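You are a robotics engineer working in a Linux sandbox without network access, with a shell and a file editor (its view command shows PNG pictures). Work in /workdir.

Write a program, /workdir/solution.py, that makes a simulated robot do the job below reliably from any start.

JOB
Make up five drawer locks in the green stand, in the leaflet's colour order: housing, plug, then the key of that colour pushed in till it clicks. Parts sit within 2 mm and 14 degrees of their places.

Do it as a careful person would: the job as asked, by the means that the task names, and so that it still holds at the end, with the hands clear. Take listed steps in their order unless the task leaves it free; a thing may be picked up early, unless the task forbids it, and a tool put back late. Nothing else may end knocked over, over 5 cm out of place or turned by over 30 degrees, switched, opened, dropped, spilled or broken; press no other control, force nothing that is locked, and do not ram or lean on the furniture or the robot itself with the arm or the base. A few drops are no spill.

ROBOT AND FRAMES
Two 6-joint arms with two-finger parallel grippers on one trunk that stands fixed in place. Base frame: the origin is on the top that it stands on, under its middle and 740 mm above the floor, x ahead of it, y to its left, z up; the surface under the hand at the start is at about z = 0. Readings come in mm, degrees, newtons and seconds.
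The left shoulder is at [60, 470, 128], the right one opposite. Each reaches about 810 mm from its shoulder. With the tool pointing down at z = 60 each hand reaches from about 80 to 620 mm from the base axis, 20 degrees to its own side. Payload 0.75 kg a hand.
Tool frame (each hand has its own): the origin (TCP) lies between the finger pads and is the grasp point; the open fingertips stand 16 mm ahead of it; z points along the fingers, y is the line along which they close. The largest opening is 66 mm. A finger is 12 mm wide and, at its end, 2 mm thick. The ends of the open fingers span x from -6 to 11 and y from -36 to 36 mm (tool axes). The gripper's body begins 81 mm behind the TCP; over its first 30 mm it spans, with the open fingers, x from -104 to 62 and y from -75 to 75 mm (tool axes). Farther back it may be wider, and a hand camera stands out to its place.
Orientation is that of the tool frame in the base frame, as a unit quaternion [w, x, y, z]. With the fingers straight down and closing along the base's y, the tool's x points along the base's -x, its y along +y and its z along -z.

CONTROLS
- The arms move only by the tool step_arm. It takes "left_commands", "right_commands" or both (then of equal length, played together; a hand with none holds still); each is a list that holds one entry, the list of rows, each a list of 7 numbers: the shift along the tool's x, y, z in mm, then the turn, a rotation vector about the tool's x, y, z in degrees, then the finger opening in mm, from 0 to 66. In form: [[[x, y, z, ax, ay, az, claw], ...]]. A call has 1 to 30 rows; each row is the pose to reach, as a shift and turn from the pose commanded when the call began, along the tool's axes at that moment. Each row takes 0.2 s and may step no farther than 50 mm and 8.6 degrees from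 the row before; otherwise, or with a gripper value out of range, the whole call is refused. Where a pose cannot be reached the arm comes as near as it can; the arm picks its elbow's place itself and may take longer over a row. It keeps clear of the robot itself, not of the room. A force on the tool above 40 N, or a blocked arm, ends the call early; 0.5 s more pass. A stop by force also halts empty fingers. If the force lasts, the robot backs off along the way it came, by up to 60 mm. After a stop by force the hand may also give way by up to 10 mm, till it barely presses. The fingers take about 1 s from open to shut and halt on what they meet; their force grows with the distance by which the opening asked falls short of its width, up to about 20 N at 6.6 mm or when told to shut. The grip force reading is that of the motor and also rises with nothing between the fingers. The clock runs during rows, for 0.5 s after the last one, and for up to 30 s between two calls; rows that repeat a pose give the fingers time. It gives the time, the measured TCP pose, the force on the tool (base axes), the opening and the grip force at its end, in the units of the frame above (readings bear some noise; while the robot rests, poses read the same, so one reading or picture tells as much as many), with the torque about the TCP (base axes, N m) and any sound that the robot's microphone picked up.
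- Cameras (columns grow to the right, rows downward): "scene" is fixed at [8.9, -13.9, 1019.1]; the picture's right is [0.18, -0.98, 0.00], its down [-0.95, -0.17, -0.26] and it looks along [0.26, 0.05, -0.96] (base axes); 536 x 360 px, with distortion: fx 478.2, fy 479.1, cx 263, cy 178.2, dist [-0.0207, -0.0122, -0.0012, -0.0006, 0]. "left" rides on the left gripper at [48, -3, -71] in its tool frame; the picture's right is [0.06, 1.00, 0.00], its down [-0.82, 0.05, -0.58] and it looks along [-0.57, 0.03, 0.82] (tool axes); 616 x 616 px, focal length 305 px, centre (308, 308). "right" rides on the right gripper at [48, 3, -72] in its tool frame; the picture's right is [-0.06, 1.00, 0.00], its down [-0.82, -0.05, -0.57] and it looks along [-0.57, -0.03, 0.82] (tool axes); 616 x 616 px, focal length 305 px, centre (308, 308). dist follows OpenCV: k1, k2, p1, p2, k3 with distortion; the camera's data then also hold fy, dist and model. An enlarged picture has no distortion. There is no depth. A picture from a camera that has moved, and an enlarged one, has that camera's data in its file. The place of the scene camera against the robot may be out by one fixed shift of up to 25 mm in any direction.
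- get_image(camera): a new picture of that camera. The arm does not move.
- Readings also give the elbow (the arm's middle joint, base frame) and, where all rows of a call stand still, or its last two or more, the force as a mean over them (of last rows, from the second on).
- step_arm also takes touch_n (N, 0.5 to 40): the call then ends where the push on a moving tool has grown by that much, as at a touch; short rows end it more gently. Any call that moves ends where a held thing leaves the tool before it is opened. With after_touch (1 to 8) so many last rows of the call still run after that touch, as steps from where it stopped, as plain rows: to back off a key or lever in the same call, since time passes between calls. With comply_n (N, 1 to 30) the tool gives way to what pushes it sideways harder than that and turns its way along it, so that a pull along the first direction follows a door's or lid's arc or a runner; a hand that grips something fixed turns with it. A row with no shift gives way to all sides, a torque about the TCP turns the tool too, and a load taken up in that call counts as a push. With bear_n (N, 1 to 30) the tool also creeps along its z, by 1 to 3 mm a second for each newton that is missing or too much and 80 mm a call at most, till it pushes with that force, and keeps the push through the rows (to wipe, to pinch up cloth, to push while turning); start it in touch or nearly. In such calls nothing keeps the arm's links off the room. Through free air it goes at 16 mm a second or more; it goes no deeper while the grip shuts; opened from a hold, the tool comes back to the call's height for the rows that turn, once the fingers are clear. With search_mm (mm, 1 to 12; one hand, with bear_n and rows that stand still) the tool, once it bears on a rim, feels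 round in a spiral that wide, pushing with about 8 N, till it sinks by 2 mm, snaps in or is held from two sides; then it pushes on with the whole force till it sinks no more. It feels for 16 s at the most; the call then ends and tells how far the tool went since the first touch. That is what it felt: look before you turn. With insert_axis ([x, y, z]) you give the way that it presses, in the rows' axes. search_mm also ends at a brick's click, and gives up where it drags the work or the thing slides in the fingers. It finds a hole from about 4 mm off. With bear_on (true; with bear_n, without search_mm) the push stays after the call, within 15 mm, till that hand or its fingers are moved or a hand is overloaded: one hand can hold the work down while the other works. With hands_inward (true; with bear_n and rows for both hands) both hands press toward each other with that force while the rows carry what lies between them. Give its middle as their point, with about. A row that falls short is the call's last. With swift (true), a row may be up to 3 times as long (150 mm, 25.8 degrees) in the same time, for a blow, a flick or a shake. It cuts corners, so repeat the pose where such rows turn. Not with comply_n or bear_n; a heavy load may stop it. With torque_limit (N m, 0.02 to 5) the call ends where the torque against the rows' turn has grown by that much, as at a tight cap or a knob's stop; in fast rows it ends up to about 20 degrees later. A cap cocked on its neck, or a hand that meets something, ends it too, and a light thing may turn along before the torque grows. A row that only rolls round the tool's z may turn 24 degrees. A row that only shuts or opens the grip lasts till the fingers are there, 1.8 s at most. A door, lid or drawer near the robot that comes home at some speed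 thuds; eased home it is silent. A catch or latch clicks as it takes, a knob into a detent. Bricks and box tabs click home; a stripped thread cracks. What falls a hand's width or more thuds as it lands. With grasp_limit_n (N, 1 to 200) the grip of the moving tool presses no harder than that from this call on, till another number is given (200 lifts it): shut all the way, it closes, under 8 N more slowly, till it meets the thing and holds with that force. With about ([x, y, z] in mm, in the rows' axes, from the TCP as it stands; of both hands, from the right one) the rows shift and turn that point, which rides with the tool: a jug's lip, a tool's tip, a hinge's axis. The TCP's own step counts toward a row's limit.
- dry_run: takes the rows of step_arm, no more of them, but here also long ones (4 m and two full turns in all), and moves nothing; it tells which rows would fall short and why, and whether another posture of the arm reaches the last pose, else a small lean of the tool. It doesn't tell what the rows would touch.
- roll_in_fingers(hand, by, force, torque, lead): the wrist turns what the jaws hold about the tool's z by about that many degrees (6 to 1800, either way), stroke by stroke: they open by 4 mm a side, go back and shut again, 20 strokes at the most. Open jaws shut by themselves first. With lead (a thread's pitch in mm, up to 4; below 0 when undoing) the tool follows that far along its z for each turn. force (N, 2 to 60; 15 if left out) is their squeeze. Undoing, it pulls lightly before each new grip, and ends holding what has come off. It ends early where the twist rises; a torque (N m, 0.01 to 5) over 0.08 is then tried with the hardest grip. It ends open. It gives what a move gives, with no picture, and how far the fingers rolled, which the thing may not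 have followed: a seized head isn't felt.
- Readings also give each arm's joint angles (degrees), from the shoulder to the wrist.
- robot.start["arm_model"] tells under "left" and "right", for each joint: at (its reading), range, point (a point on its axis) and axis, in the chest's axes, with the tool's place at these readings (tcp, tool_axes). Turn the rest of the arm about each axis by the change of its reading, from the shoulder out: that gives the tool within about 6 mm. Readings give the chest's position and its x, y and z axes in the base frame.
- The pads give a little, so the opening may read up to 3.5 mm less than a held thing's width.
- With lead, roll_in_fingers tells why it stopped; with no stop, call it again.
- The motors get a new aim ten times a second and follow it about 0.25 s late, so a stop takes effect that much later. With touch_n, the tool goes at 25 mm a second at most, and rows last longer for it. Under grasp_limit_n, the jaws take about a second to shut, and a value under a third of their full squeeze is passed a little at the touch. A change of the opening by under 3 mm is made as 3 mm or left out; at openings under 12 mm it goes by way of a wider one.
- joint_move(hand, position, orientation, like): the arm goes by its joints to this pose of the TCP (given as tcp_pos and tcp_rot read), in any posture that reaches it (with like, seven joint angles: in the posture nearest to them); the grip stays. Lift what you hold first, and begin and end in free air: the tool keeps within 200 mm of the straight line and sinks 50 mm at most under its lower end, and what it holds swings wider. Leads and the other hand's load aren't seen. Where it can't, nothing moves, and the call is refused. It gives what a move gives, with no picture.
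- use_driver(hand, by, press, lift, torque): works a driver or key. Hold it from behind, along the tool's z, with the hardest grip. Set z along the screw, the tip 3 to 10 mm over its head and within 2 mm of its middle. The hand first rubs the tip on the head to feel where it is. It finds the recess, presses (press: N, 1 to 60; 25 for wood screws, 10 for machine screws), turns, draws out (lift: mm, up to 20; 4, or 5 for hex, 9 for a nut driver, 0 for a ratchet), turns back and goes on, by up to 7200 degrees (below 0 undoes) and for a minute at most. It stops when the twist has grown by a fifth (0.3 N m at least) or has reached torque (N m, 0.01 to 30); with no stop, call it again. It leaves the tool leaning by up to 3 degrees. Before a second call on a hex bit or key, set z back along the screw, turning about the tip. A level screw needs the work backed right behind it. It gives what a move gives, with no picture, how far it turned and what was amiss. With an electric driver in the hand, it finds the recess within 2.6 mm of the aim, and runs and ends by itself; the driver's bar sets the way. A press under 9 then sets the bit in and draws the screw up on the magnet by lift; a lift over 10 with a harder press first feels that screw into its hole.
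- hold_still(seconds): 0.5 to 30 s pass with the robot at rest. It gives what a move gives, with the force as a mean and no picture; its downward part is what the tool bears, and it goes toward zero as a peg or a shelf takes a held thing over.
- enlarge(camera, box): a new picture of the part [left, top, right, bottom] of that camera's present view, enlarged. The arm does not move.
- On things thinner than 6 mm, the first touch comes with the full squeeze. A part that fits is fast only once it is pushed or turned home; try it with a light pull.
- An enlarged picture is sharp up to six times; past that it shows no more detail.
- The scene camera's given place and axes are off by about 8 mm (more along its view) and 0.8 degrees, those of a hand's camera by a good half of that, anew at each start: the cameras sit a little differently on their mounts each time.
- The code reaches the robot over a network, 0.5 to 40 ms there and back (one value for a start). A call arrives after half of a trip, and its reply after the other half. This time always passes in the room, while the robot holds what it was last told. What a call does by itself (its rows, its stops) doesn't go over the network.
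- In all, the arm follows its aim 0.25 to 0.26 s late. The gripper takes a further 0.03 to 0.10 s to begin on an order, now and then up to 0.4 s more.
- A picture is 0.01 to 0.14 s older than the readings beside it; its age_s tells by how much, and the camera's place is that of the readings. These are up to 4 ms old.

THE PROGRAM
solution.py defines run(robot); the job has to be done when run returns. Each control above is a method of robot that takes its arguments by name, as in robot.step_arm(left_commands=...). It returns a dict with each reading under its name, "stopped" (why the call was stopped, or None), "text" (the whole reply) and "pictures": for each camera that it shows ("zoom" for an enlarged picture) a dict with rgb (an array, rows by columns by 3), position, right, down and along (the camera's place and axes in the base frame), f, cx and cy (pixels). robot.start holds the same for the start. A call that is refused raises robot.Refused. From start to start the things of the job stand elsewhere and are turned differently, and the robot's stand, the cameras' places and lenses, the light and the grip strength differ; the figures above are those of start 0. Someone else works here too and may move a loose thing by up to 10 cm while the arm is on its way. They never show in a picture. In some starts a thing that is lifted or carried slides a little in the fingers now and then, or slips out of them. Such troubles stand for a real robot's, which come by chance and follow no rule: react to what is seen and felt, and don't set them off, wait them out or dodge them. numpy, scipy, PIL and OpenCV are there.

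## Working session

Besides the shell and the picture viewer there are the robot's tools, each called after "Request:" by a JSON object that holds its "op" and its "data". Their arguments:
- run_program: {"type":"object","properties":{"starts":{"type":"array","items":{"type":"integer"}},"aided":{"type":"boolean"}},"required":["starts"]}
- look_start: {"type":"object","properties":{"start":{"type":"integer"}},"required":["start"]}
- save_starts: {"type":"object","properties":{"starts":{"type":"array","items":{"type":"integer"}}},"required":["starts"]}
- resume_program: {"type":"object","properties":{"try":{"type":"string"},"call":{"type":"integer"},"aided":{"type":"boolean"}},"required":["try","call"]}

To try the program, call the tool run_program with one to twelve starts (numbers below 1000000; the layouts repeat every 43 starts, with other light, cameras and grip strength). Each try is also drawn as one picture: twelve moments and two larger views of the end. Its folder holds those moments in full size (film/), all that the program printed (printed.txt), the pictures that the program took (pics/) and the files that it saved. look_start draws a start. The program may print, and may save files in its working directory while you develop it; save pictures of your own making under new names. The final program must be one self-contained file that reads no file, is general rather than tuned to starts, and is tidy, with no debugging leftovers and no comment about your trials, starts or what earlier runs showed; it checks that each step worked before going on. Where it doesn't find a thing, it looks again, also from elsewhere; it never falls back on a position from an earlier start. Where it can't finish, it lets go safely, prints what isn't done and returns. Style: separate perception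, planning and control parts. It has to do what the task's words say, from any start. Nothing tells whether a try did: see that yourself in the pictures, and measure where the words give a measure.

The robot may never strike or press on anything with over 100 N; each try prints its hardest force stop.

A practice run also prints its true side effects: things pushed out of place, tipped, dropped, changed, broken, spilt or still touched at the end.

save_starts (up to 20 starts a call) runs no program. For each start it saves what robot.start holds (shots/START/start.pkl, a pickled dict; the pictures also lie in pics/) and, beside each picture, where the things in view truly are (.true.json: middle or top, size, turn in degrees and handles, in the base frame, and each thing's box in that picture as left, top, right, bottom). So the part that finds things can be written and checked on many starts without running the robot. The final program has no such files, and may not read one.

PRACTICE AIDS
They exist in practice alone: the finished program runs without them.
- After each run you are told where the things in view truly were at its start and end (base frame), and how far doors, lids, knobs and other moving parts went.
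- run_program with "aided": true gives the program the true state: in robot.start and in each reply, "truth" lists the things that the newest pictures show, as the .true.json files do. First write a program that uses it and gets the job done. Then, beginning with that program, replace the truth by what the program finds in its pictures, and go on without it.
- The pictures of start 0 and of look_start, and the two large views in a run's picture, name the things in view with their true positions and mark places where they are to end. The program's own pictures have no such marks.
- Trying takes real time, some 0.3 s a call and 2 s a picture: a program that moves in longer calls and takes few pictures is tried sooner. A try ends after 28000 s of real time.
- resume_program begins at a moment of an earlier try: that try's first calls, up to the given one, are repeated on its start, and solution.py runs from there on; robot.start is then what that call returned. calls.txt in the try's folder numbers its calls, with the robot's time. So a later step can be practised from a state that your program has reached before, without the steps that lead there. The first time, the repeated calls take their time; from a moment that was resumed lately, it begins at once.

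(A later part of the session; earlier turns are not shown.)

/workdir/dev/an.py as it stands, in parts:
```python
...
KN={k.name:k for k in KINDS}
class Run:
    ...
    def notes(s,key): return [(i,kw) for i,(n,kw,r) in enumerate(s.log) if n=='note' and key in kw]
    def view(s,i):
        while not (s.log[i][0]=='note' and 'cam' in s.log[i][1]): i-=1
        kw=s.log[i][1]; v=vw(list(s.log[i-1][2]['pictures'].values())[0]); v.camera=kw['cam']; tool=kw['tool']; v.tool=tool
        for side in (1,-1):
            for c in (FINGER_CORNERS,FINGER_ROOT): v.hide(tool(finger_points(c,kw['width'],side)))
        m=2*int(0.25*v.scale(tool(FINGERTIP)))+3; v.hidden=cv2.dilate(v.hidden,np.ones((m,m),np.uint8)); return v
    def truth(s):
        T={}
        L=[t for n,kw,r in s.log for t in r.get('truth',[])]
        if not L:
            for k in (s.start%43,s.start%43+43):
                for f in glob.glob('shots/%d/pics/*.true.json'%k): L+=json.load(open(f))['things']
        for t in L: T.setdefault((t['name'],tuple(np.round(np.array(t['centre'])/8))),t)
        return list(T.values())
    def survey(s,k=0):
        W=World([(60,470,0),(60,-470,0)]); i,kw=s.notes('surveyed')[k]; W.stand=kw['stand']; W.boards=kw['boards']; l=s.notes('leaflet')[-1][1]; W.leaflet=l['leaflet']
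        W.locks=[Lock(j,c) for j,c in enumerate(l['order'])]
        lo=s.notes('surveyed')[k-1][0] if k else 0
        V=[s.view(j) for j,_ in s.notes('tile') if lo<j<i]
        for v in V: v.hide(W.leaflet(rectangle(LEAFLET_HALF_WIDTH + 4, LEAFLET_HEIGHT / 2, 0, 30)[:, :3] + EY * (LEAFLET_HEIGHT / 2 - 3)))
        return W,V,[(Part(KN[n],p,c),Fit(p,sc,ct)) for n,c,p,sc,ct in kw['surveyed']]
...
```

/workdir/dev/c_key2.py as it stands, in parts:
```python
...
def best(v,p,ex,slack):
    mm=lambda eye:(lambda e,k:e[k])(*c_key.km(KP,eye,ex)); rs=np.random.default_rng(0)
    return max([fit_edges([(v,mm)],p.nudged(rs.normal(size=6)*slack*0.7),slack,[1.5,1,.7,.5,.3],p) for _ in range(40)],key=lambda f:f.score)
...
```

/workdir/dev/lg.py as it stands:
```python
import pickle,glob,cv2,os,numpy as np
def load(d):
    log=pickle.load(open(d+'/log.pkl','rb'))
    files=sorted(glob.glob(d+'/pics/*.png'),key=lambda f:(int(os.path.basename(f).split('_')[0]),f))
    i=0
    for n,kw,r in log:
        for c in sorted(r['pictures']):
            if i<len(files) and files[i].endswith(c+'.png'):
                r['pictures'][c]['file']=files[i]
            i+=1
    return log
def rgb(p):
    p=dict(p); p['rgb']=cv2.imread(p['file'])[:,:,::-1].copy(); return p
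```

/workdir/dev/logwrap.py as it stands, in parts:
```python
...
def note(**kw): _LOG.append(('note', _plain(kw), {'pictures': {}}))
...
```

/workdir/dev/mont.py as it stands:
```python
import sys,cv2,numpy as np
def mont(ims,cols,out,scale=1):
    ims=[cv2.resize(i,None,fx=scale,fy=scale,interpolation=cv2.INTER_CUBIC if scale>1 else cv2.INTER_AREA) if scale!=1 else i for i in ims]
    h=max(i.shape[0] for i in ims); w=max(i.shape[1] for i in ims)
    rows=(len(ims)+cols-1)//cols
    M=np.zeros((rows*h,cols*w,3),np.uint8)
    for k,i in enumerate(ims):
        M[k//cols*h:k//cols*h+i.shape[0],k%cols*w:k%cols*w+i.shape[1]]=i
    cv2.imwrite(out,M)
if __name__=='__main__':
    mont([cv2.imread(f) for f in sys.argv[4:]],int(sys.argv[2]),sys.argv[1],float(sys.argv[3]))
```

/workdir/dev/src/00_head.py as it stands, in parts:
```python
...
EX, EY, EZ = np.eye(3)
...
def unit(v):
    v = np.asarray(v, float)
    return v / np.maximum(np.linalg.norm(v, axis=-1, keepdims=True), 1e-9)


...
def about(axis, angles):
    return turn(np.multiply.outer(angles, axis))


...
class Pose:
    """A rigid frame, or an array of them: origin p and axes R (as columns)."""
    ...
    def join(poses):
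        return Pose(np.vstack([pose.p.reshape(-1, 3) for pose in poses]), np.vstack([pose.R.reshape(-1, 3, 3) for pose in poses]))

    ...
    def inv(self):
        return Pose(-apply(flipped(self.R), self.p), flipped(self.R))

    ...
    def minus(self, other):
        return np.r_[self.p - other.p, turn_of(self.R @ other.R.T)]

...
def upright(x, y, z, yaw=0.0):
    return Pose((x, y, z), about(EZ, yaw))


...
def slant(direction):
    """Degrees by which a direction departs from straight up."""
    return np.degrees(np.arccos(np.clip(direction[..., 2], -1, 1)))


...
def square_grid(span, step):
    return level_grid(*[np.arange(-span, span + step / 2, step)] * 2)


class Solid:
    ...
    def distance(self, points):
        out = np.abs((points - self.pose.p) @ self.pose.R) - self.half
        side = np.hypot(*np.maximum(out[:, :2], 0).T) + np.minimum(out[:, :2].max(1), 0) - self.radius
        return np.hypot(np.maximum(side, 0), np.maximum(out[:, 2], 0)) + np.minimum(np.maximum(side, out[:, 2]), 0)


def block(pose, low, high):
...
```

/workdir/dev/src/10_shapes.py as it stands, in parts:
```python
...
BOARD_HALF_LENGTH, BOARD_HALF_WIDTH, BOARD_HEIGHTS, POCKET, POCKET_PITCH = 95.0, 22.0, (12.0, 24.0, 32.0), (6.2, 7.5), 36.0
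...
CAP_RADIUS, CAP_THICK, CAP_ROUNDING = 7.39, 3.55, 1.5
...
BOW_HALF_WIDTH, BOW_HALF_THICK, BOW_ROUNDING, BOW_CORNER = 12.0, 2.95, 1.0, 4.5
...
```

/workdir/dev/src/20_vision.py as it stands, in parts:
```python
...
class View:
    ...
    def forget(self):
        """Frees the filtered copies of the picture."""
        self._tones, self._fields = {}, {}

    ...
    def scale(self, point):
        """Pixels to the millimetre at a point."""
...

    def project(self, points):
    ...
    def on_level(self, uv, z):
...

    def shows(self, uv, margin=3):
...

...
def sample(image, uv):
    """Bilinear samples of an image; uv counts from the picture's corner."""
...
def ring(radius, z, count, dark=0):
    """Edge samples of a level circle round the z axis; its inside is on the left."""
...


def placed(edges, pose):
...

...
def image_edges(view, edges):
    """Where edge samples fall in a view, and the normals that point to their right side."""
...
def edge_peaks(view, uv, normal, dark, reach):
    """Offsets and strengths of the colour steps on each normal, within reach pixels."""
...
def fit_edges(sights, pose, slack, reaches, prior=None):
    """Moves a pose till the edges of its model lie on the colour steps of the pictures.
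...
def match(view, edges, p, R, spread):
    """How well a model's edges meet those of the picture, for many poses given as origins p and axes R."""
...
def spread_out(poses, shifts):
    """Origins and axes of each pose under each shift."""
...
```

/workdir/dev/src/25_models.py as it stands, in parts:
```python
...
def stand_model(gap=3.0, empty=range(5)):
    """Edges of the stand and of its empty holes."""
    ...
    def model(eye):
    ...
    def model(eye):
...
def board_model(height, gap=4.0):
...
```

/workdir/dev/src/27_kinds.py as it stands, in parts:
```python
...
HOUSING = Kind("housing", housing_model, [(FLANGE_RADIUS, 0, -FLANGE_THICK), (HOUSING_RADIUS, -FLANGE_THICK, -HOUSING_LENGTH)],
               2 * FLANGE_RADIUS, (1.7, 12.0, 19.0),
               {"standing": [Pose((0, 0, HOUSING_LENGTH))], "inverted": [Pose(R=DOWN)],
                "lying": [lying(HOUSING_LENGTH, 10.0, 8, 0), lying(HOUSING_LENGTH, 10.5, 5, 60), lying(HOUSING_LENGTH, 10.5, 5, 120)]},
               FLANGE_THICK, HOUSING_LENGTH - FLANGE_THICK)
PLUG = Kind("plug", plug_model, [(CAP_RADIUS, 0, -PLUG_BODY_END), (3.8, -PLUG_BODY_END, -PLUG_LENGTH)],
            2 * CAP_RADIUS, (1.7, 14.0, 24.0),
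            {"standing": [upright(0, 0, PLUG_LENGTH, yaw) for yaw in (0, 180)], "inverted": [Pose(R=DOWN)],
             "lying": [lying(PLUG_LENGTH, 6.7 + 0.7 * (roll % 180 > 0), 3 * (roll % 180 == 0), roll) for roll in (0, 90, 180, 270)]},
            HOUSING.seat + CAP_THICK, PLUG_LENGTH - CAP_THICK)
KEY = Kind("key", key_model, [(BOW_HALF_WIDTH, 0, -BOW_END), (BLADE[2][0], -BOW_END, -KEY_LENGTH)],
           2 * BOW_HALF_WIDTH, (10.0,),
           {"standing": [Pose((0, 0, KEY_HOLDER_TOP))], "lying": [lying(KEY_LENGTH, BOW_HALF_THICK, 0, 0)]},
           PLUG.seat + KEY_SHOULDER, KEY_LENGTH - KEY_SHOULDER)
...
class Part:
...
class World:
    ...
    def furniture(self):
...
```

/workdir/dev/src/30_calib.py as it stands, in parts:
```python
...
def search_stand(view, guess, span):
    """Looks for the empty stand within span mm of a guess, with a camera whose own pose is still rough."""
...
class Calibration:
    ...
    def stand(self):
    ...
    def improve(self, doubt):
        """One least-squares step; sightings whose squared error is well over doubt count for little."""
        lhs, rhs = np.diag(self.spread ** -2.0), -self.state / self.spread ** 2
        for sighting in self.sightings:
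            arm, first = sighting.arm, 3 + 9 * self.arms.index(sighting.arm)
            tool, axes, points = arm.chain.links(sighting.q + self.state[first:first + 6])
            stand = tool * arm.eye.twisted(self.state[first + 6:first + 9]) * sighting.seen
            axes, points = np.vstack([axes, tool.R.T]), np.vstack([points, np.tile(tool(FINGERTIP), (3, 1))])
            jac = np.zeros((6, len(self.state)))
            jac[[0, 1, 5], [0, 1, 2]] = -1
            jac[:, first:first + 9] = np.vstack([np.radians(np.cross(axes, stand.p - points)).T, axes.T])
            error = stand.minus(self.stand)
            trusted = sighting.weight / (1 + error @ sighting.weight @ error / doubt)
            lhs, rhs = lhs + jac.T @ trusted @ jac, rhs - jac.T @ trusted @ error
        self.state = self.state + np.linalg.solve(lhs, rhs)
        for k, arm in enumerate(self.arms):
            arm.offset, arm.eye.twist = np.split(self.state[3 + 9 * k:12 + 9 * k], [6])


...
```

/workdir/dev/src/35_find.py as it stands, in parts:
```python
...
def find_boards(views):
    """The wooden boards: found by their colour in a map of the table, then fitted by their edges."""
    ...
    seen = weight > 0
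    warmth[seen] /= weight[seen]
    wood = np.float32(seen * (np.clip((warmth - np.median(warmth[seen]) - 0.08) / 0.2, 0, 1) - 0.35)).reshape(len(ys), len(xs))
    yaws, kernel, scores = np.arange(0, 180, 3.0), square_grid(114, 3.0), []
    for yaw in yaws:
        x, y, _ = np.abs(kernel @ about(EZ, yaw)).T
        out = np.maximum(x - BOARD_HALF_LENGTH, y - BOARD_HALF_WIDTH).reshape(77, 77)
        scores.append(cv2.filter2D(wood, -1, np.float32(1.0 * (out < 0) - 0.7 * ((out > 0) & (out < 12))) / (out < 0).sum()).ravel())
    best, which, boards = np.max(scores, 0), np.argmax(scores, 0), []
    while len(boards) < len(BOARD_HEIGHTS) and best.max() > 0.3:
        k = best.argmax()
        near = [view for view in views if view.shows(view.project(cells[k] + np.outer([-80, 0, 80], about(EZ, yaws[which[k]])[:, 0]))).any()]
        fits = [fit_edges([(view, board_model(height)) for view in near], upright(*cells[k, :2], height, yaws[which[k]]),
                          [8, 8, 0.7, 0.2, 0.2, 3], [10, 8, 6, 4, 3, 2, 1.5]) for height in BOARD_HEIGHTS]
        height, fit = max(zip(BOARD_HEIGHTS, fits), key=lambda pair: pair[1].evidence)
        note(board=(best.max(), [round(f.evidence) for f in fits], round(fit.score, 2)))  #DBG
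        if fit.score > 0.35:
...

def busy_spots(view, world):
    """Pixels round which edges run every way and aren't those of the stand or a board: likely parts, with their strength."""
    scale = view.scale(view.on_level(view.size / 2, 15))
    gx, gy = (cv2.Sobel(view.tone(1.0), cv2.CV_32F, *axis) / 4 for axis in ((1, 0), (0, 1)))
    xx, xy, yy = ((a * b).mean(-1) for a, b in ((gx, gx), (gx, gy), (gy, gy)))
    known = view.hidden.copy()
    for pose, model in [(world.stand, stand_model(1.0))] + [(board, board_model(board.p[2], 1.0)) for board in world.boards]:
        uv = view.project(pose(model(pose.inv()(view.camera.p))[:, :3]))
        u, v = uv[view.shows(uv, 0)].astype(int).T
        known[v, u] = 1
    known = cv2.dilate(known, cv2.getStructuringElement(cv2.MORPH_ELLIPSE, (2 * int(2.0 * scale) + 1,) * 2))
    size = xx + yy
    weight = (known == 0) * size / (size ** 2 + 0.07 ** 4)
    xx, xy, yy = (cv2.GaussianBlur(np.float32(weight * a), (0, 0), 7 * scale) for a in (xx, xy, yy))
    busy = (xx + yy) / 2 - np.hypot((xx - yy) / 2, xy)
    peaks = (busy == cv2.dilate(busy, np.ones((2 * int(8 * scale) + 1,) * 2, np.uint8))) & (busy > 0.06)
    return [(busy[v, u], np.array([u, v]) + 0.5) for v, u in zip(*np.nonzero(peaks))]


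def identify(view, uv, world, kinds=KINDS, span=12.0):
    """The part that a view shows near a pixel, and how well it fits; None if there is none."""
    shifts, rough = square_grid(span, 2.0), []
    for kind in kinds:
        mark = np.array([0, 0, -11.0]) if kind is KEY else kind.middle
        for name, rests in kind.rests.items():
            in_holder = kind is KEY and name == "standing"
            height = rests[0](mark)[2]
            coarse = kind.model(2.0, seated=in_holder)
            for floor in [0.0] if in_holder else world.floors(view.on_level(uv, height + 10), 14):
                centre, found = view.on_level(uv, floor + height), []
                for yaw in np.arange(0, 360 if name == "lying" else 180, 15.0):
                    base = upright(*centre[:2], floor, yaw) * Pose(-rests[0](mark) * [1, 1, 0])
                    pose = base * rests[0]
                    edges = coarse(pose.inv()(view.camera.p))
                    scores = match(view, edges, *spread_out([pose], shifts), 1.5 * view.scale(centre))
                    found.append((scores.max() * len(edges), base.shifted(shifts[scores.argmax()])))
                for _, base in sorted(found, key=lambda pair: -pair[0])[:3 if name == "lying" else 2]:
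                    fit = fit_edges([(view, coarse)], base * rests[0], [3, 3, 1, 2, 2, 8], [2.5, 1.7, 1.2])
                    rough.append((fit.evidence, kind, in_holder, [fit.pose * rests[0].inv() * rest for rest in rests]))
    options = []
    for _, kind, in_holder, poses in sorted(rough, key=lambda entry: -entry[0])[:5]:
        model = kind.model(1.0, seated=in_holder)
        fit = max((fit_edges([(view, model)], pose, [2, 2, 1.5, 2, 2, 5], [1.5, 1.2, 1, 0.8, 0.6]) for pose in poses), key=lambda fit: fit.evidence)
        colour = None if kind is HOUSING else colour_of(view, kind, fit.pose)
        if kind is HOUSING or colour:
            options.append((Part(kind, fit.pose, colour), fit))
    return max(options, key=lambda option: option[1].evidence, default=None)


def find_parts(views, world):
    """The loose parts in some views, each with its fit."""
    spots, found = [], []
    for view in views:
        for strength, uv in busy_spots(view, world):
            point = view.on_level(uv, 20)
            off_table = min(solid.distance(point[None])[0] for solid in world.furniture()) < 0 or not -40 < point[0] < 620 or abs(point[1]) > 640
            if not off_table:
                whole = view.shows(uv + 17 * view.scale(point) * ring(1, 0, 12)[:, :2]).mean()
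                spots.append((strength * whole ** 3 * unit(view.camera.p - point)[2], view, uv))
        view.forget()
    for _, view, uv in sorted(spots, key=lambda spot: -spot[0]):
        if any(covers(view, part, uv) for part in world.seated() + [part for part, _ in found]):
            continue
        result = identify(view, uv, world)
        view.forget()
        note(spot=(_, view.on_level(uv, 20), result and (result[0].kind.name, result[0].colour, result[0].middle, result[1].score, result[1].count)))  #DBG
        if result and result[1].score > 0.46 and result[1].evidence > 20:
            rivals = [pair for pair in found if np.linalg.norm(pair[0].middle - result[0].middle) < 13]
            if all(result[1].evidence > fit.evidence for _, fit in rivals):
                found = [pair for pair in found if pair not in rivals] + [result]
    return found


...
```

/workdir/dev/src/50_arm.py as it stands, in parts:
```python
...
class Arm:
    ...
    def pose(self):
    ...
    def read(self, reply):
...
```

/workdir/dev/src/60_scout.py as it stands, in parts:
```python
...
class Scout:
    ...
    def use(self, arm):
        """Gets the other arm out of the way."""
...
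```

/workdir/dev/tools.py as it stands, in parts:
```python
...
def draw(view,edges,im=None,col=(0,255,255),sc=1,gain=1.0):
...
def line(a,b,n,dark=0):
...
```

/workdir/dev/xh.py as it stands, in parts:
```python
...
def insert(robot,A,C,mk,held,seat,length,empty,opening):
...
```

View /workdir/view/m1.png

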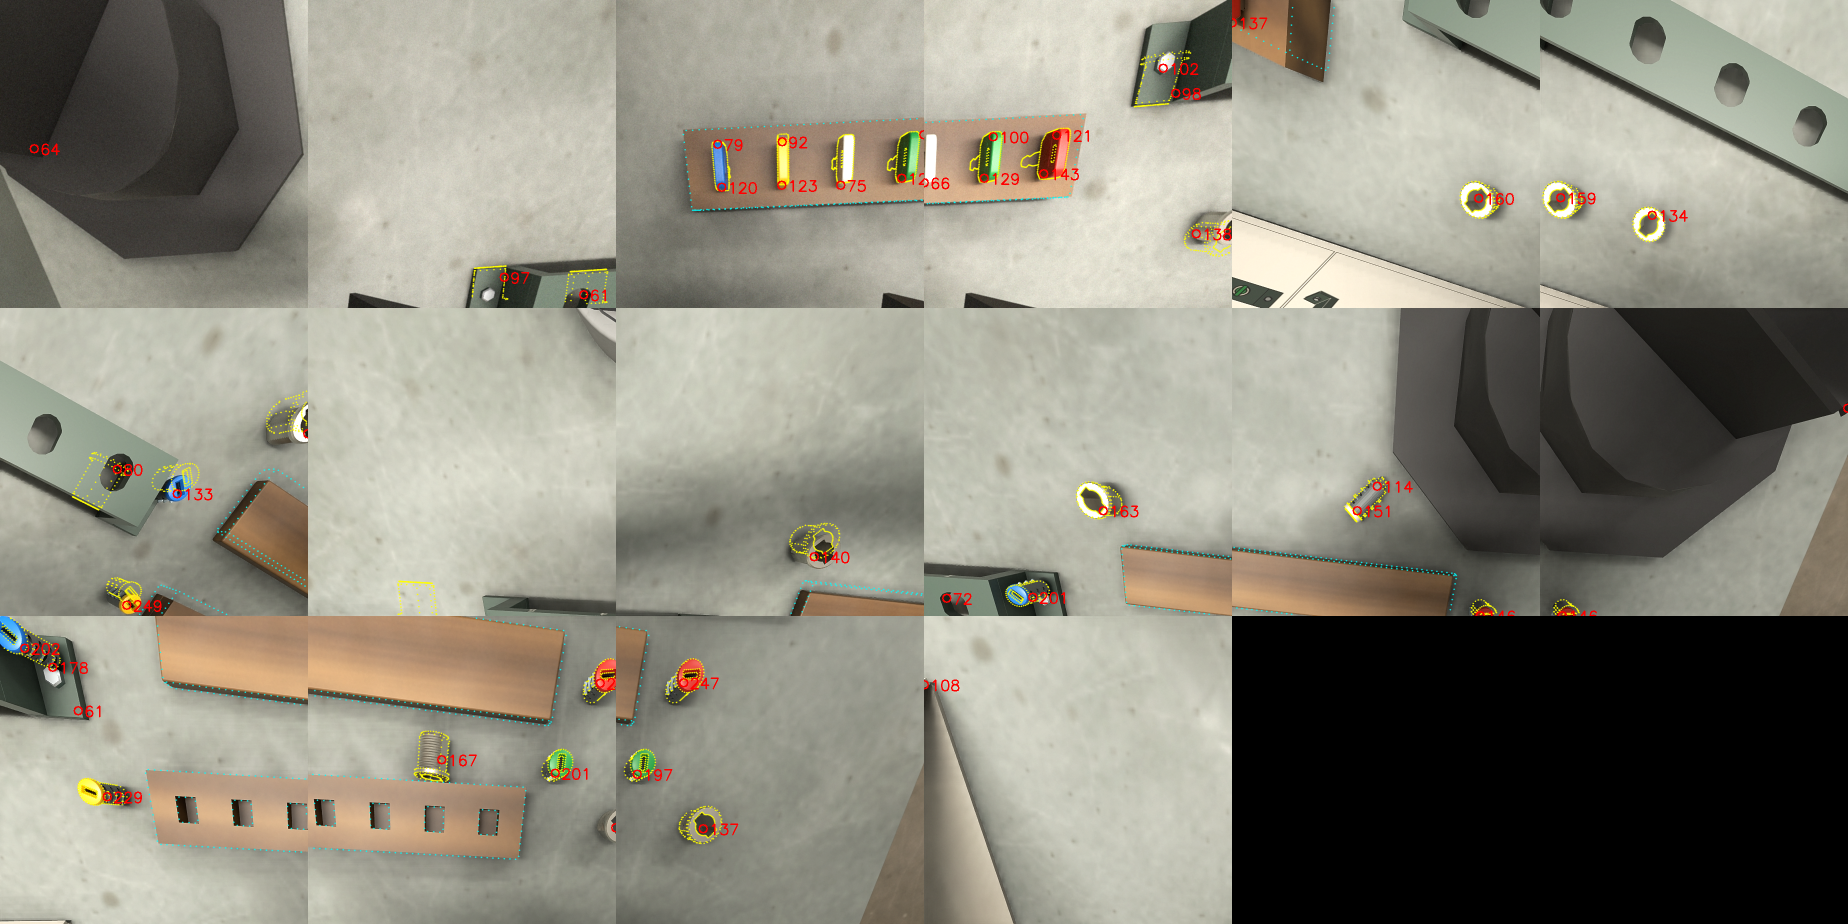

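```bash
cd /workdir; export OMP_NUM_THREADS=1 OPENBLAS_NUM_THREADS=1; cat > dev/t23.py <<'E'
from an import *
for d in sys.argv[1:]:
    R=Run(d); W,V,F=R.survey(); T=R.truth()
    st=[t for t in T if 'stand' in t['name']][0]
    print(d,'stand err',(W.stand.p-st['centre'])[:2], st['centre'], R.notes('calibrated')[0][1]['calibrated'][3:].round(1))
    sides=[R.log[j-1][1]['side'][0] for j,_ in R.notes('tile')]
    for k in range(0,len(V),3):
        errs=[]
        for v in V[k:k+3]:
            for t in T:
                kind=HOUSING if 'housing' in t['name'] else PLUG if 'capped' in t['name'] else KEY if t['name'].endswith(' key') else None
                if kind is None or t['tilt']>10: continue
                c=np.array(t['centre'],float); top=c+EZ*kind.length/2
                if not v.shows(v.project(top),50): continue
                g=upright(*top,t['turn'] if 'turn' in t else t['yaw'])
                e=kind.model(1.5,seated=kind is KEY)(g.inv()(v.camera.p)); sh=square_grid(16,1.0)
                s=match(v,e,*spread_out([g],sh),1.2*v.scale(top)); errs.append(sh[s.argmax()][:2])
            v.forget()
        if errs: print('  ',sides[k],V[k].tool.p.round(),'lean%.0f'%slant(-V[k].tool.R[:,2]),' '.join('(%d,%d)'%tuple(e) for e in errs[:8]))
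E
python3 - <<'E'
import sys; sys.path.insert(0,'dev')
from an import *
R=Run('018_start6'); T=R.truth(); print(T[0]); print(set(t['name'] for t in T))
E
python3 dev/t23.py 018_start{6,5,8,2} 2>&1 | cut -c1-200
```

```text
{'name': 'drawer lock housing', 'centre': [141.0, 222.0, 12.0], 'size': [23.0, 23.0, 24.0], 'yaw': 135.0, 'tilt': 0, 'foot_top_z': [0.0, 24.0]}
{'shell board', 'green-capped plug', 'key holder', 'plug holder', 'drawer lock housing', 'green key', 'blue key', 'red-capped plug', 'leaflet', 'white-capped plug', 'sealed carton', 'blue-capped plug', 'white key', 'red key', 'yellow key', 'yellow-capped plug'}
Traceback (most recent call last):
  File "/workdir/dev/t23.py", line 4, in <module>
    st=[t for t in T if 'stand' in t['name']][0]
       ~~~~~~~~~~~~~~~~~~~~~~~~~~~~~~~~~~~~~~^^^
IndexError: list index out of range
```

```bash
cd /workdir; export OMP_NUM_THREADS=1 OPENBLAS_NUM_THREADS=1; sed -i "s/^    st=.*//; s/'stand err',(W.stand.p-st\['centre'\])\[:2\], st\['centre'\],/W.stand.p,/" dev/t23.py; python3 dev/t23.py 018_start{6,5,8,2} 2>&1 | cut -c1-200
```

```text
018_start6 [221.67  25.49  44.  ] [-1.8 -0.5  0.6  1.5  0.4 -3.7  0.3  0.2  0.  -3.4 -1.4  0.7 10.3 -2.1 -2.5 -0.2  0.2 -0. ]
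   r [ 320. -314.  221.] lean11 (3,6) (2,7) (3,7) (2,7) (2,7)
   l [319.  43. 226.] lean9 (9,5) (8,5) (6,5)
   l [172.  30. 222.] lean10 (6,4)
   l [174. 373. 226.] lean9 (-1,2)
   l [324. 369. 219.] lean11 (-1,4) (-3,4) (-3,5) (-3,4)
018_start5 [163.01 -30.11  44.  ] [ 1.   0.5 -0.  -1.6 -1.   1.1  0.3  0.1 -0.  -1.  -0.1  0.2  0.9  1.6 -1.  -0.1  0.1 -0. ]
   r [ 313. -310.  227.] lean11 (-5,-3) (-6,-3) (-6,-2) (-6,-2) (-5,-1)
   l [310.  43. 229.] lean9 (-2,0) (-1,0) (0,0)
   l [160.  35. 227.] lean10 (-2,1) (0,1)
   l [160. 378. 228.] lean9 (-1,1) (0,1) (-1,0) (1,1) (0,1)
   l [314. 374. 225.] lean11 (-1,-1) (2,-1)
018_start8 [315.81 -76.58  44.  ] [ 0.   0.1 -0.1 -1.6  1.   0.6  0.1 -0.2 -0.   0.5 -0.1 -0.1  0.7 -1.6 -1.9  0.  -0.  -0. ]
   r [ 318. -309.  225.] lean11 (5,3) (4,3) (4,3) (3,3) (3,3) (2,4) (0,3)
   l [439.  97. 211.] lean17 (-1,3) (0,3) (-1,4)
   l [312.  34. 230.] lean10 (0,3) (-1,3) (-1,2) (-2,2)
   l [320. 367. 223.] lean12 (-3,1)
   l [467. 366. 231.] lean11 (-3,3)
018_start2 [315.28 -83.81  44.  ] [-0.5 -0.1 -0.   2.9 -1.2 -0.1  0.2  0.1 -0.  -1.4 -0.2  0.1  1.3  1.7  1.3 -0.4  0.2  0. ]
   r [ 319. -312.  219.] lean11 (-3,-2) (-3,-2) (-3,-2) (-2,-1) (-3,-2)
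   l [442.  98. 211.] lean18 (1,-4) (1,-5) (1,-4)
   l [320.  42. 226.] lean10 (1,-3) (2,-2) (3,-2) (5,-3) (2,-2)
   l [167. 371. 227.] lean10 (0,-3)
   l [322. 369. 220.] lean11 (1,-3) (2,-3)
   l [473. 370. 226.] lean10 (1,-5)
```

```bash
cd /workdir; export OMP_NUM_THREADS=1 OPENBLAS_NUM_THREADS=1; cat > dev/t24.py <<'E'
from an import *
R=Run(sys.argv[1])
for i,kw in R.notes('first')+R.notes('cal'): print(i,kw)
print(R.notes('calibrated')[0][1]['scores'])
W,V,F=R.survey(); ims=[]
for i,kw in sorted(R.notes('first')+R.notes('cal'),key=lambda a:a[0]):
    v=R.view(i); f=search_stand(v,W.stand,30); print(i,round(f.score,2),f.pose.minus(W.stand)); ims.append(draw(v,placed(stand_model()(f.pose.inv()(v.camera.p)),f.pose),gain=1.3))
mont(ims,6,'view/m1.png',0.5)
E
python3 dev/t24.py 018_start6 2>&1 | cut -c1-200
```

```text
11 {'first': ('left', 0.78, 458)}
50 {'first': ('right', 0.71, 422)}
15 {'cal': ('left', 0.7, 458, array([ 3.58,  1.6 , -1.43, -0.12,  1.62,  0.27]))}
19 {'cal': ('left', 0.79, 242, array([ 2.85, -0.16, -0.41, -0.32,  1.09,  0.22]))}
23 {'cal': ('left', 0.81, 373, array([ 3.58,  0.29, -0.6 , -0.46,  0.35,  0.21]))}
27 {'cal': ('left', 0.76, 265, array([ 0.36, -1.07,  1.81,  0.07,  0.13,  0.06]))}
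31 {'cal': ('left', 0.77, 214, array([ 0.48,  0.11, -0.75,  0.29,  0.13,  0.21]))}
35 {'cal': ('left', 0.75, 429, array([-0.32,  0.03, -0.4 , -0.08, -0.07, -0.03]))}
39 {'cal': ('left', 0.8, 283, array([ 0.02,  0.22, -0.17,  0.01, -1.06, -0.05]))}
54 {'cal': ('right', 0.6, 458, array([11.65, -2.15, -0.11, -1.15,  3.55, -1.68]))}
58 {'cal': ('right', 0.68, 238, array([ 2.54,  0.87,  0.  , -0.53,  0.75, -0.47]))}
62 {'cal': ('right', 0.73, 318, array([-1.03,  2.12,  2.27,  0.29,  0.56,  0.17]))}
66 {'cal': ('right', 0.68, 264, array([ 0.38,  1.68,  4.39, -0.1 ,  0.49,  0.21]))}
70 {'cal': ('right', 0.69, 217, array([-0.27,  0.4 , -0.3 , -0.39,  1.15, -0.17]))}
74 {'cal': ('right', 0.64, 437, array([ 0.01, -0.74, -1.95, -0.25, -9.56, -0.12]))}
78 {'cal': ('right', 0.72, 285, array([-0.48,  0.08,  0.36, -0.1 , -1.17,  0.08]))}
[0.78, 0.69, 0.78, 0.81, 0.76, 0.78, 0.75, 0.79, 0.67, 0.6, 0.68, 0.73, 0.68, 0.7, 0.64, 0.72]
11 0.78 [-3.38 -5.13 -1.32  0.84 -0.2   1.6 ]
15 0.7 [-16.12 -10.18  -1.43  -0.08   1.63   3.05]
19 0.78 [-10.88 -12.62  -0.38  -0.34   1.13   1.14]
23 0.81 [ -8.33 -12.44  -0.6   -0.46   0.34   0.39]
27 0.76 [-13.92  -6.78   1.81   0.08   0.17  -1.06]
31 0.77 [-11.33  -9.13  -0.74   0.28   0.13  -0.75]
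35 0.75 [-11.72  -8.9   -0.4   -0.08  -0.07  -0.9 ]
39 0.8 [-11.54  -8.92  -0.17   0.02  -1.06  -0.98]
50 0.71 [ 22.56 -30.31 -23.51  -7.32 -14.61   2.79]
54 0.6 [-12.52 -14.29  -0.12  -1.23   3.5   -4.37]
58 0.68 [-3.34 -4.95  0.01 -0.54  0.75 -0.89]
62 0.73 [-5.49 -3.16  2.27  0.29  0.57 -0.07]
66 0.68 [-2.47 -2.45  4.39 -0.1   0.52  0.12]
70 0.69 [ 1.02 -0.25 -0.3  -0.38  1.18  0.1 ]
74 0.64 [ 0.26 -1.27 -1.95 -0.26 -9.55 -0.02]
78 0.72 [-0.85 -0.11  0.35 -0.09 -1.17  0.06]
```

```bash
cd /workdir; export OMP_NUM_THREADS=1 OPENBLAS_NUM_THREADS=1
python3 - <<'E'
import re
s=open('dev/src/35_find.py').read()
old=s[s.index("    best, which, boards = np.max(scores, 0)"):s.index("def busy_spots")]
new='''    best, which, found = np.max(scores, 0), np.argmax(scores, 0), []
    while len(found) <= len(BOARD_HEIGHTS) and best.max() > 0.3:
        k = best.argmax()
        near = [view for view in views if view.shows(view.project(cells[k] + np.outer([-80, 0, 80], about(EZ, yaws[which[k]])[:, 0]))).any()]
        found.append([fit_edges([(view, board_model(height)) for view in near], upright(*cells[k, :2], height, yaws[which[k]]),
                                [8, 8, 0.7, 0.2, 0.2, 3], [10, 8, 6, 4, 3, 2, 1.5]) for height in BOARD_HEIGHTS])
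        note(board=(best.max(), [round(f.evidence) for f in found[-1]]))  #DBG
        best[block(upright(*cells[k], yaws[which[k]]), (-150, -38, -50), (150, 38, 50)).distance(cells) < 0] = 0
        for view in near:
            view.forget()
    evidence = np.reshape([[fit.evidence for fit in fits] for fits in found], (-1, len(BOARD_HEIGHTS)))
    fits = [(found[k][j], BOARD_HEIGHTS[j]) for k, j in zip(*linear_sum_assignment(-evidence))]
    return [upright(*fit.pose.p[:2], height, fit.pose.yaw) for fit, height in fits if fit.score > 0.3]


'''
s=s.replace(old,new)
open('dev/src/35_find.py','w').write(s)
s=open('dev/src/30_calib.py').read()
s=s.replace('''        lhs, rhs = np.diag(self.spread ** -2.0), -self.state / self.spread ** 2
''','''        stiffness = 1 / (self.spread ** 2 + 0.3 * self.state ** 2)
        lhs, rhs = np.diag(stiffness), -stiffness * self.state
''')
open('dev/src/30_calib.py','w').write(s)
E
cat > dev/t25.py <<'E'
from an import *
import inspect
src=open('dev/src/35_find.py').read(); src=src[src.index('def identify'):src.index('def find_parts')]
src=src.replace('def identify','def identify_all').replace("if kind is HOUSING or colour:","if True:").replace("options.append((Part(kind, fit.pose, colour), fit))","options.append((kind.name,in_holder,fit.pose.p,fit.pose.R,colour,fit.score,fit.count))").replace("return max(options, key=lambda option: option[1].evidence, default=None)","return options")
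exec(src)
for d in sys.argv[1:]:
    R=Run(d); W,V,F=R.survey(); W.boards=find_boards(V); out=[]
    for k,v in enumerate(V):
        for s,uv in busy_spots(v,W):
            point=v.on_level(uv,20)
            if min(solid.distance(point[None])[0] for solid in W.furniture()) < 0 or not -40 < point[0] < 620 or abs(point[1]) > 640: continue
            out.append((k,s,uv,identify_all(v,uv,W)))
        v.forget()
    pickle.dump((out,[(b.p,b.R) for b in W.boards]),open('dev/opt_%s.pkl'%d,'wb')); print(d,len(out),[b.p.round() for b in W.boards])
E
(python3 dev/t25.py 018_start{2,5,6,8} & python3 dev/t25.py 018_start{10,23,24,31} 017_start30; wait) 2>&1 | cut -c1-200
```

```text
018_start2 54 [array([256., 144.,  12.]), array([387., 206.,  24.]), array([ 229., -255.,   32.])]
018_start5 46 [array([140., 271.,  12.]), array([236., 260.,  24.]), array([ 279., -299.,   32.])]
018_start6 47 [array([196., 328.,  12.]), array([283., 314.,  24.]), array([ 264., -266.,   32.])]
018_start8 61 [array([235., 200.,  12.]), array([384., 213.,  24.]), array([ 298., -369.,   32.])]
018_start10 44 [array([321., 355.,  12.]), array([390., 357.,  24.]), array([ 226., -235.,   32.])]
018_start23 47 [array([296., 190.,  12.]), array([383., 213.,  24.]), array([ 407., -282.,   32.])]
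018_start24 49 [array([278., 210.,  12.]), array([364., 264.,  24.]), array([ 378., -256.,   32.])]
018_start31 45 [array([177., 311.,  12.]), array([273., 309.,  24.]), array([ 142., -265.,   32.])]
017_start30 49 [array([231., 285.,  12.]), array([336., 257.,  24.]), array([ 161., -228.,   32.])]
```

```bash
cd /workdir; export OMP_NUM_THREADS=1 OPENBLAS_NUM_THREADS=1
cat > dev/t26.py <<'E'
from an import *
import matplotlib; matplotlib.use('Agg'); import matplotlib.pyplot as plt
rows=[]
def sectors(view,model,pose,centre):
    e=placed(model(pose.inv()(view.camera.p)),pose); uv,n=image_edges(view,e); keep=view.shows(uv)
    o,s=edge_peaks(view,uv,n,e[:,6],2.5); met=(s*np.exp(-.5*(o/1.0)**2)).max(1)*keep
    d=uv-view.project(pose(centre)); sec=(np.arctan2(d[:,1],d[:,0])//(np.pi/4)).astype(int)%8
    return np.sort([met[sec==k].mean() if (sec==k).any() else .5 for k in range(8)]),keep.mean()
for f in sorted(glob.glob('dev/opt_*.pkl')):
    d=f[8:-4]; R=Run(d); W,V,F=R.survey(); out,B=pickle.load(open(f,'rb')); W.boards=[Pose(*b) for b in B]; T=R.truth()
    for k,s,uv,opts in out:
        if not opts: continue
        n,ih,p,Rm,col,sc,ct=max(opts,key=lambda o:(o[5]-.3)*o[6]); P=Part(KN[n],Pose(p,Rm),col)
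        c=[(np.linalg.norm(P.middle-t['centre']),j) for j,t in enumerate(T) if ('housing' in t['name'] if n=='housing' else 'capped' in t['name'] if n=='plug' else t['name'].endswith(' key'))]
        dd,j=min(c); ok=dd<14 and P.standing==(T[j]['tilt']<20)
        anyd=min(np.linalg.norm(P.middle-t['centre']) for t in T if t['size'][0]<60)
        sec,vis=sectors(V[k],P.kind.model(1.0,seated=ih),P.pose,np.array([0,0,-11.]) if n=='key' else P.kind.middle)
        rows.append(dict(d=d,k=k,s=s,n=n,st=P.standing,ok=ok,anyd=anyd,sc=sc,ct=ct,sec=sec,vis=vis,col=col,tn=T[j]['name'],j=j,p=p,R=Rm,uv=uv))
    for v in V: v.forget()
pickle.dump(rows,open('dev/rows.pkl','wb'))
fig,ax=plt.subplots(2,3,figsize=(15,9))
for i,n in enumerate(('housing','plug','key')):
    for r in rows:
        if r['n']==n:
            c='g' if r['ok'] else 'orange' if r['anyd']<22 else 'r'; m='o' if r['st'] else 'x'
            ax[0,i].plot(r['sc'],r['sec'][:4].mean(),m,color=c,ms=2+5*r['vis']**3); ax[1,i].plot(r['s'],r['sec'].mean(),m,color=c,ms=2+5*r['vis']**3)
    ax[0,i].set_title(n)
plt.tight_layout(); plt.savefig('view/m1.png',dpi=80)
E
python3 dev/t26.py
```

```text
Traceback (most recent call last):
  File "/workdir/dev/t26.py", line 2, in <module>
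    import matplotlib; matplotlib.use('Agg'); import matplotlib.pyplot as plt
    ^^^^^^^^^^^^^^^^^
ModuleNotFoundError: No module named 'matplotlib'
```

```bash
cd /workdir; export OMP_NUM_THREADS=1 OPENBLAS_NUM_THREADS=1
cat >> dev/tools.py <<'E'
def scatter(pts,xr,yr,title='',W=480,H=400):
    im=np.full((H,W,3),255,np.uint8)
    fx=lambda x:int((x-xr[0])/(xr[1]-xr[0])*(W-40)+35); fy=lambda y:int(H-25-(y-yr[0])/(yr[1]-yr[0])*(H-35))
    for x in np.linspace(*xr,6): cv2.line(im,(fx(x),0),(fx(x),H),(225,)*3); cv2.putText(im,'%.2f'%x,(fx(x)-16,H-5),0,.4,(0,0,0))
    for y in np.linspace(*yr,6): cv2.line(im,(0,fy(y)),(W,fy(y)),(225,)*3); cv2.putText(im,'%.2f'%y,(0,fy(y)+4),0,.4,(0,0,0))
    for x,y,c,m,s in pts: cv2.circle(im,(fx(x),fy(y)),int(s),c,1,cv2.LINE_AA) if m=='o' else cv2.drawMarker(im,(fx(x),fy(y)),c,cv2.MARKER_TILTED_CROSS,int(2*s),2)
    cv2.putText(im,title,(50,20),0,.6,(0,0,0)); return im
E
python3 - <<'E'
s=open('dev/t26.py').read()
s=s.replace("import matplotlib; matplotlib.use('Agg'); import matplotlib.pyplot as plt\n","")
s=s[:s.index('fig,ax')]+'''
ims=[]
for fx,fy,xr,yr in ((lambda r:r['sc'],lambda r:r['sec'][:4].mean(),(.3,.9),(0,.8)),(lambda r:r['s'],lambda r:r['sec'].mean(),(.05,.3),(.1,.9))):
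  for n in ('housing','plug','key'):
    ims.append(scatter([(fx(r),fy(r),(0,160,0) if r['ok'] else (0,160,255) if r['anyd']<22 else (0,0,255),'o' if r['st'] else 'x',2+4*r['vis']**3) for r in rows if r['n']==n],xr,yr,n))
mont(ims,3,'view/m1.png',1)
'''
open('dev/t26.py','w').write(s)
E
python3 dev/t26.py
```

```text
(no output)
```

View /workdir/view/m1.png

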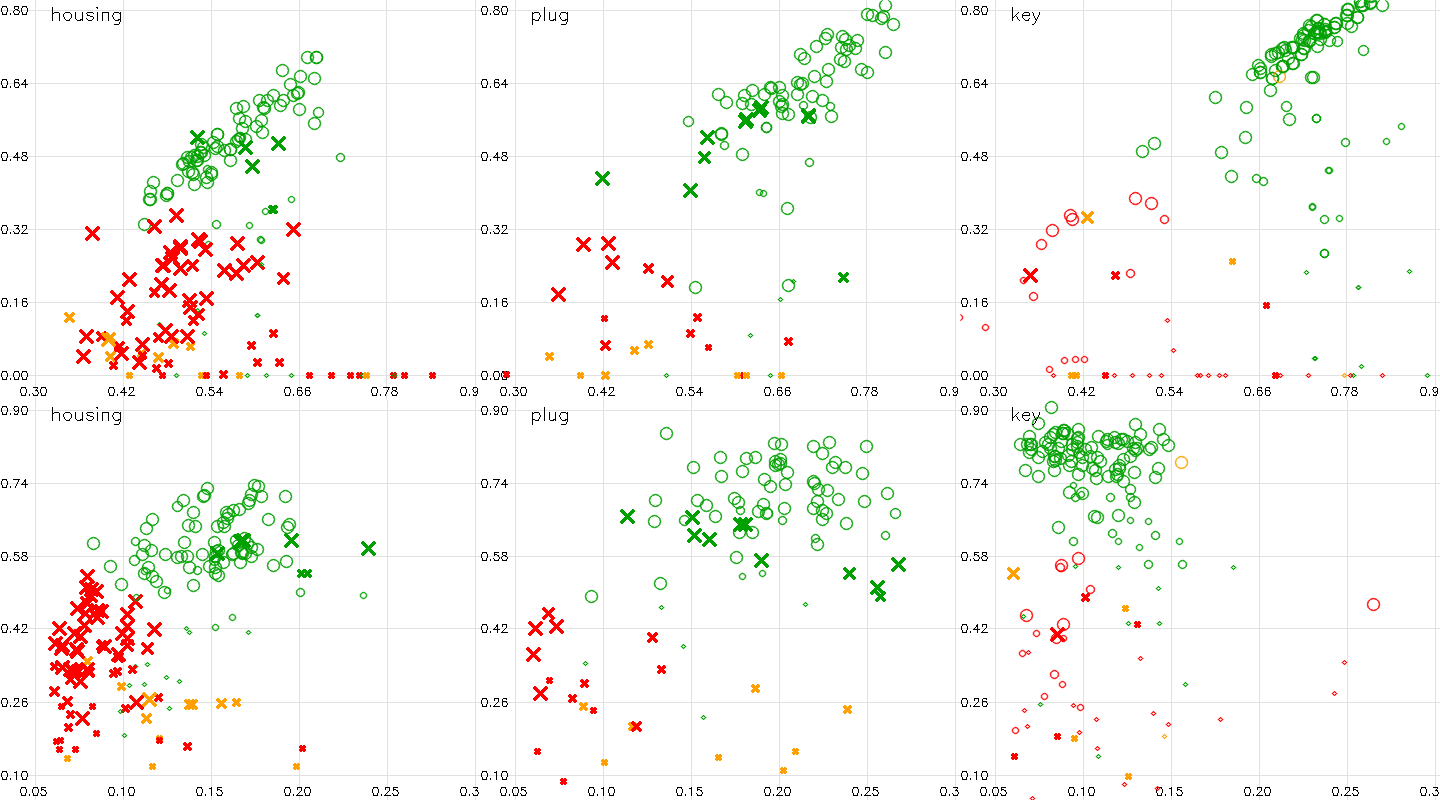

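```bash
cd /workdir; export OMP_NUM_THREADS=1 OPENBLAS_NUM_THREADS=1
cat > dev/t27.py <<'E'
from an import *
rows=pickle.load(open('dev/rows.pkl','rb')); cur=None; pts={'plug':[],'key':[]}; bad=[]
C={'red':(0,0,255),'green':(0,160,0),'blue':(255,0,0),'yellow':(0,190,220),'white':(90,90,90)}
for r in rows:
    if r['n']=='housing' or not r['ok'] or r['sec'][:4].mean()<.3: continue
    if r['d']!=cur: cur=r['d']; R=Run(cur); W,V,F=R.survey()
    view=V[r['k']]; kind=KN[r['n']]; pose=Pose(r['p'],r['R']); eye=pose.inv()(view.camera.p); tc=r['tn'].replace('-',' ').split()[0]
    if kind is PLUG:
        out = ring(1.0, 0, 36)[:, :3]; points = np.vstack([6.0 * out, CAP_RADIUS * out - 2.4 * EZ]); normals = np.vstack([0 * out + EZ, out])
    else:
        y, z = (a.ravel() for a in np.meshgrid(np.linspace(-7, 7, 6), np.linspace(-9, -17, 6)))
        points = np.vstack([np.c_[0 * y + np.sign(eye[0]) * BOW_HALF_THICK, y, z], np.c_[0 * y, y, 0 * y]]); normals = np.repeat([np.sign(eye[0]) * EX, EZ], len(y), 0)
    uv = view.project(pose(points)); seen = view.shows(uv) & (normals @ unit(eye) > 0.25)
    for top in (1,0):
        m=seen&((normals[:,2]>.5)==top)
        if m.sum()>3:
            h,s,v=cv2.cvtColor(np.float32([[np.median(sample(view.rgb,uv[m]),0)]]),cv2.COLOR_RGB2HSV)[0,0]; pts[r['n']].append(((h+30)%360-30,s,C[tc],'o' if top else 'x',3))
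    if r['col']!=tc:
        c=view.project(pose.p).astype(int); im=draw(view,placed(kind.model(2.,seated=kind is KEY)(eye),pose)); bad.append(cv2.resize(np.pad(im,((70,70),(70,70),(0,0)))[c[1]:c[1]+140,c[0]:c[0]+140],(280,280))); print(cur,r['tn'],r['col'],round(r['sec'][:4].mean(),2))
a=np.hstack([scatter(pts[k],(-30,270),(0,1),k,700,400) for k in pts]); b=np.hstack((bad+[np.zeros((280,280,3),np.uint8)]*5)[:5]); cv2.imwrite('view/m1.png',np.vstack([a,b]))
E
python3 dev/t27.py
```

```text
017_start30 white key yellow 0.55
017_start30 white key yellow 0.51
018_start10 white key yellow 0.34
018_start10 white key yellow 0.77
018_start2 white key yellow 0.72
018_start2 white key yellow 0.73
018_start6 green key white 0.72
018_start6 green key white 0.61
```

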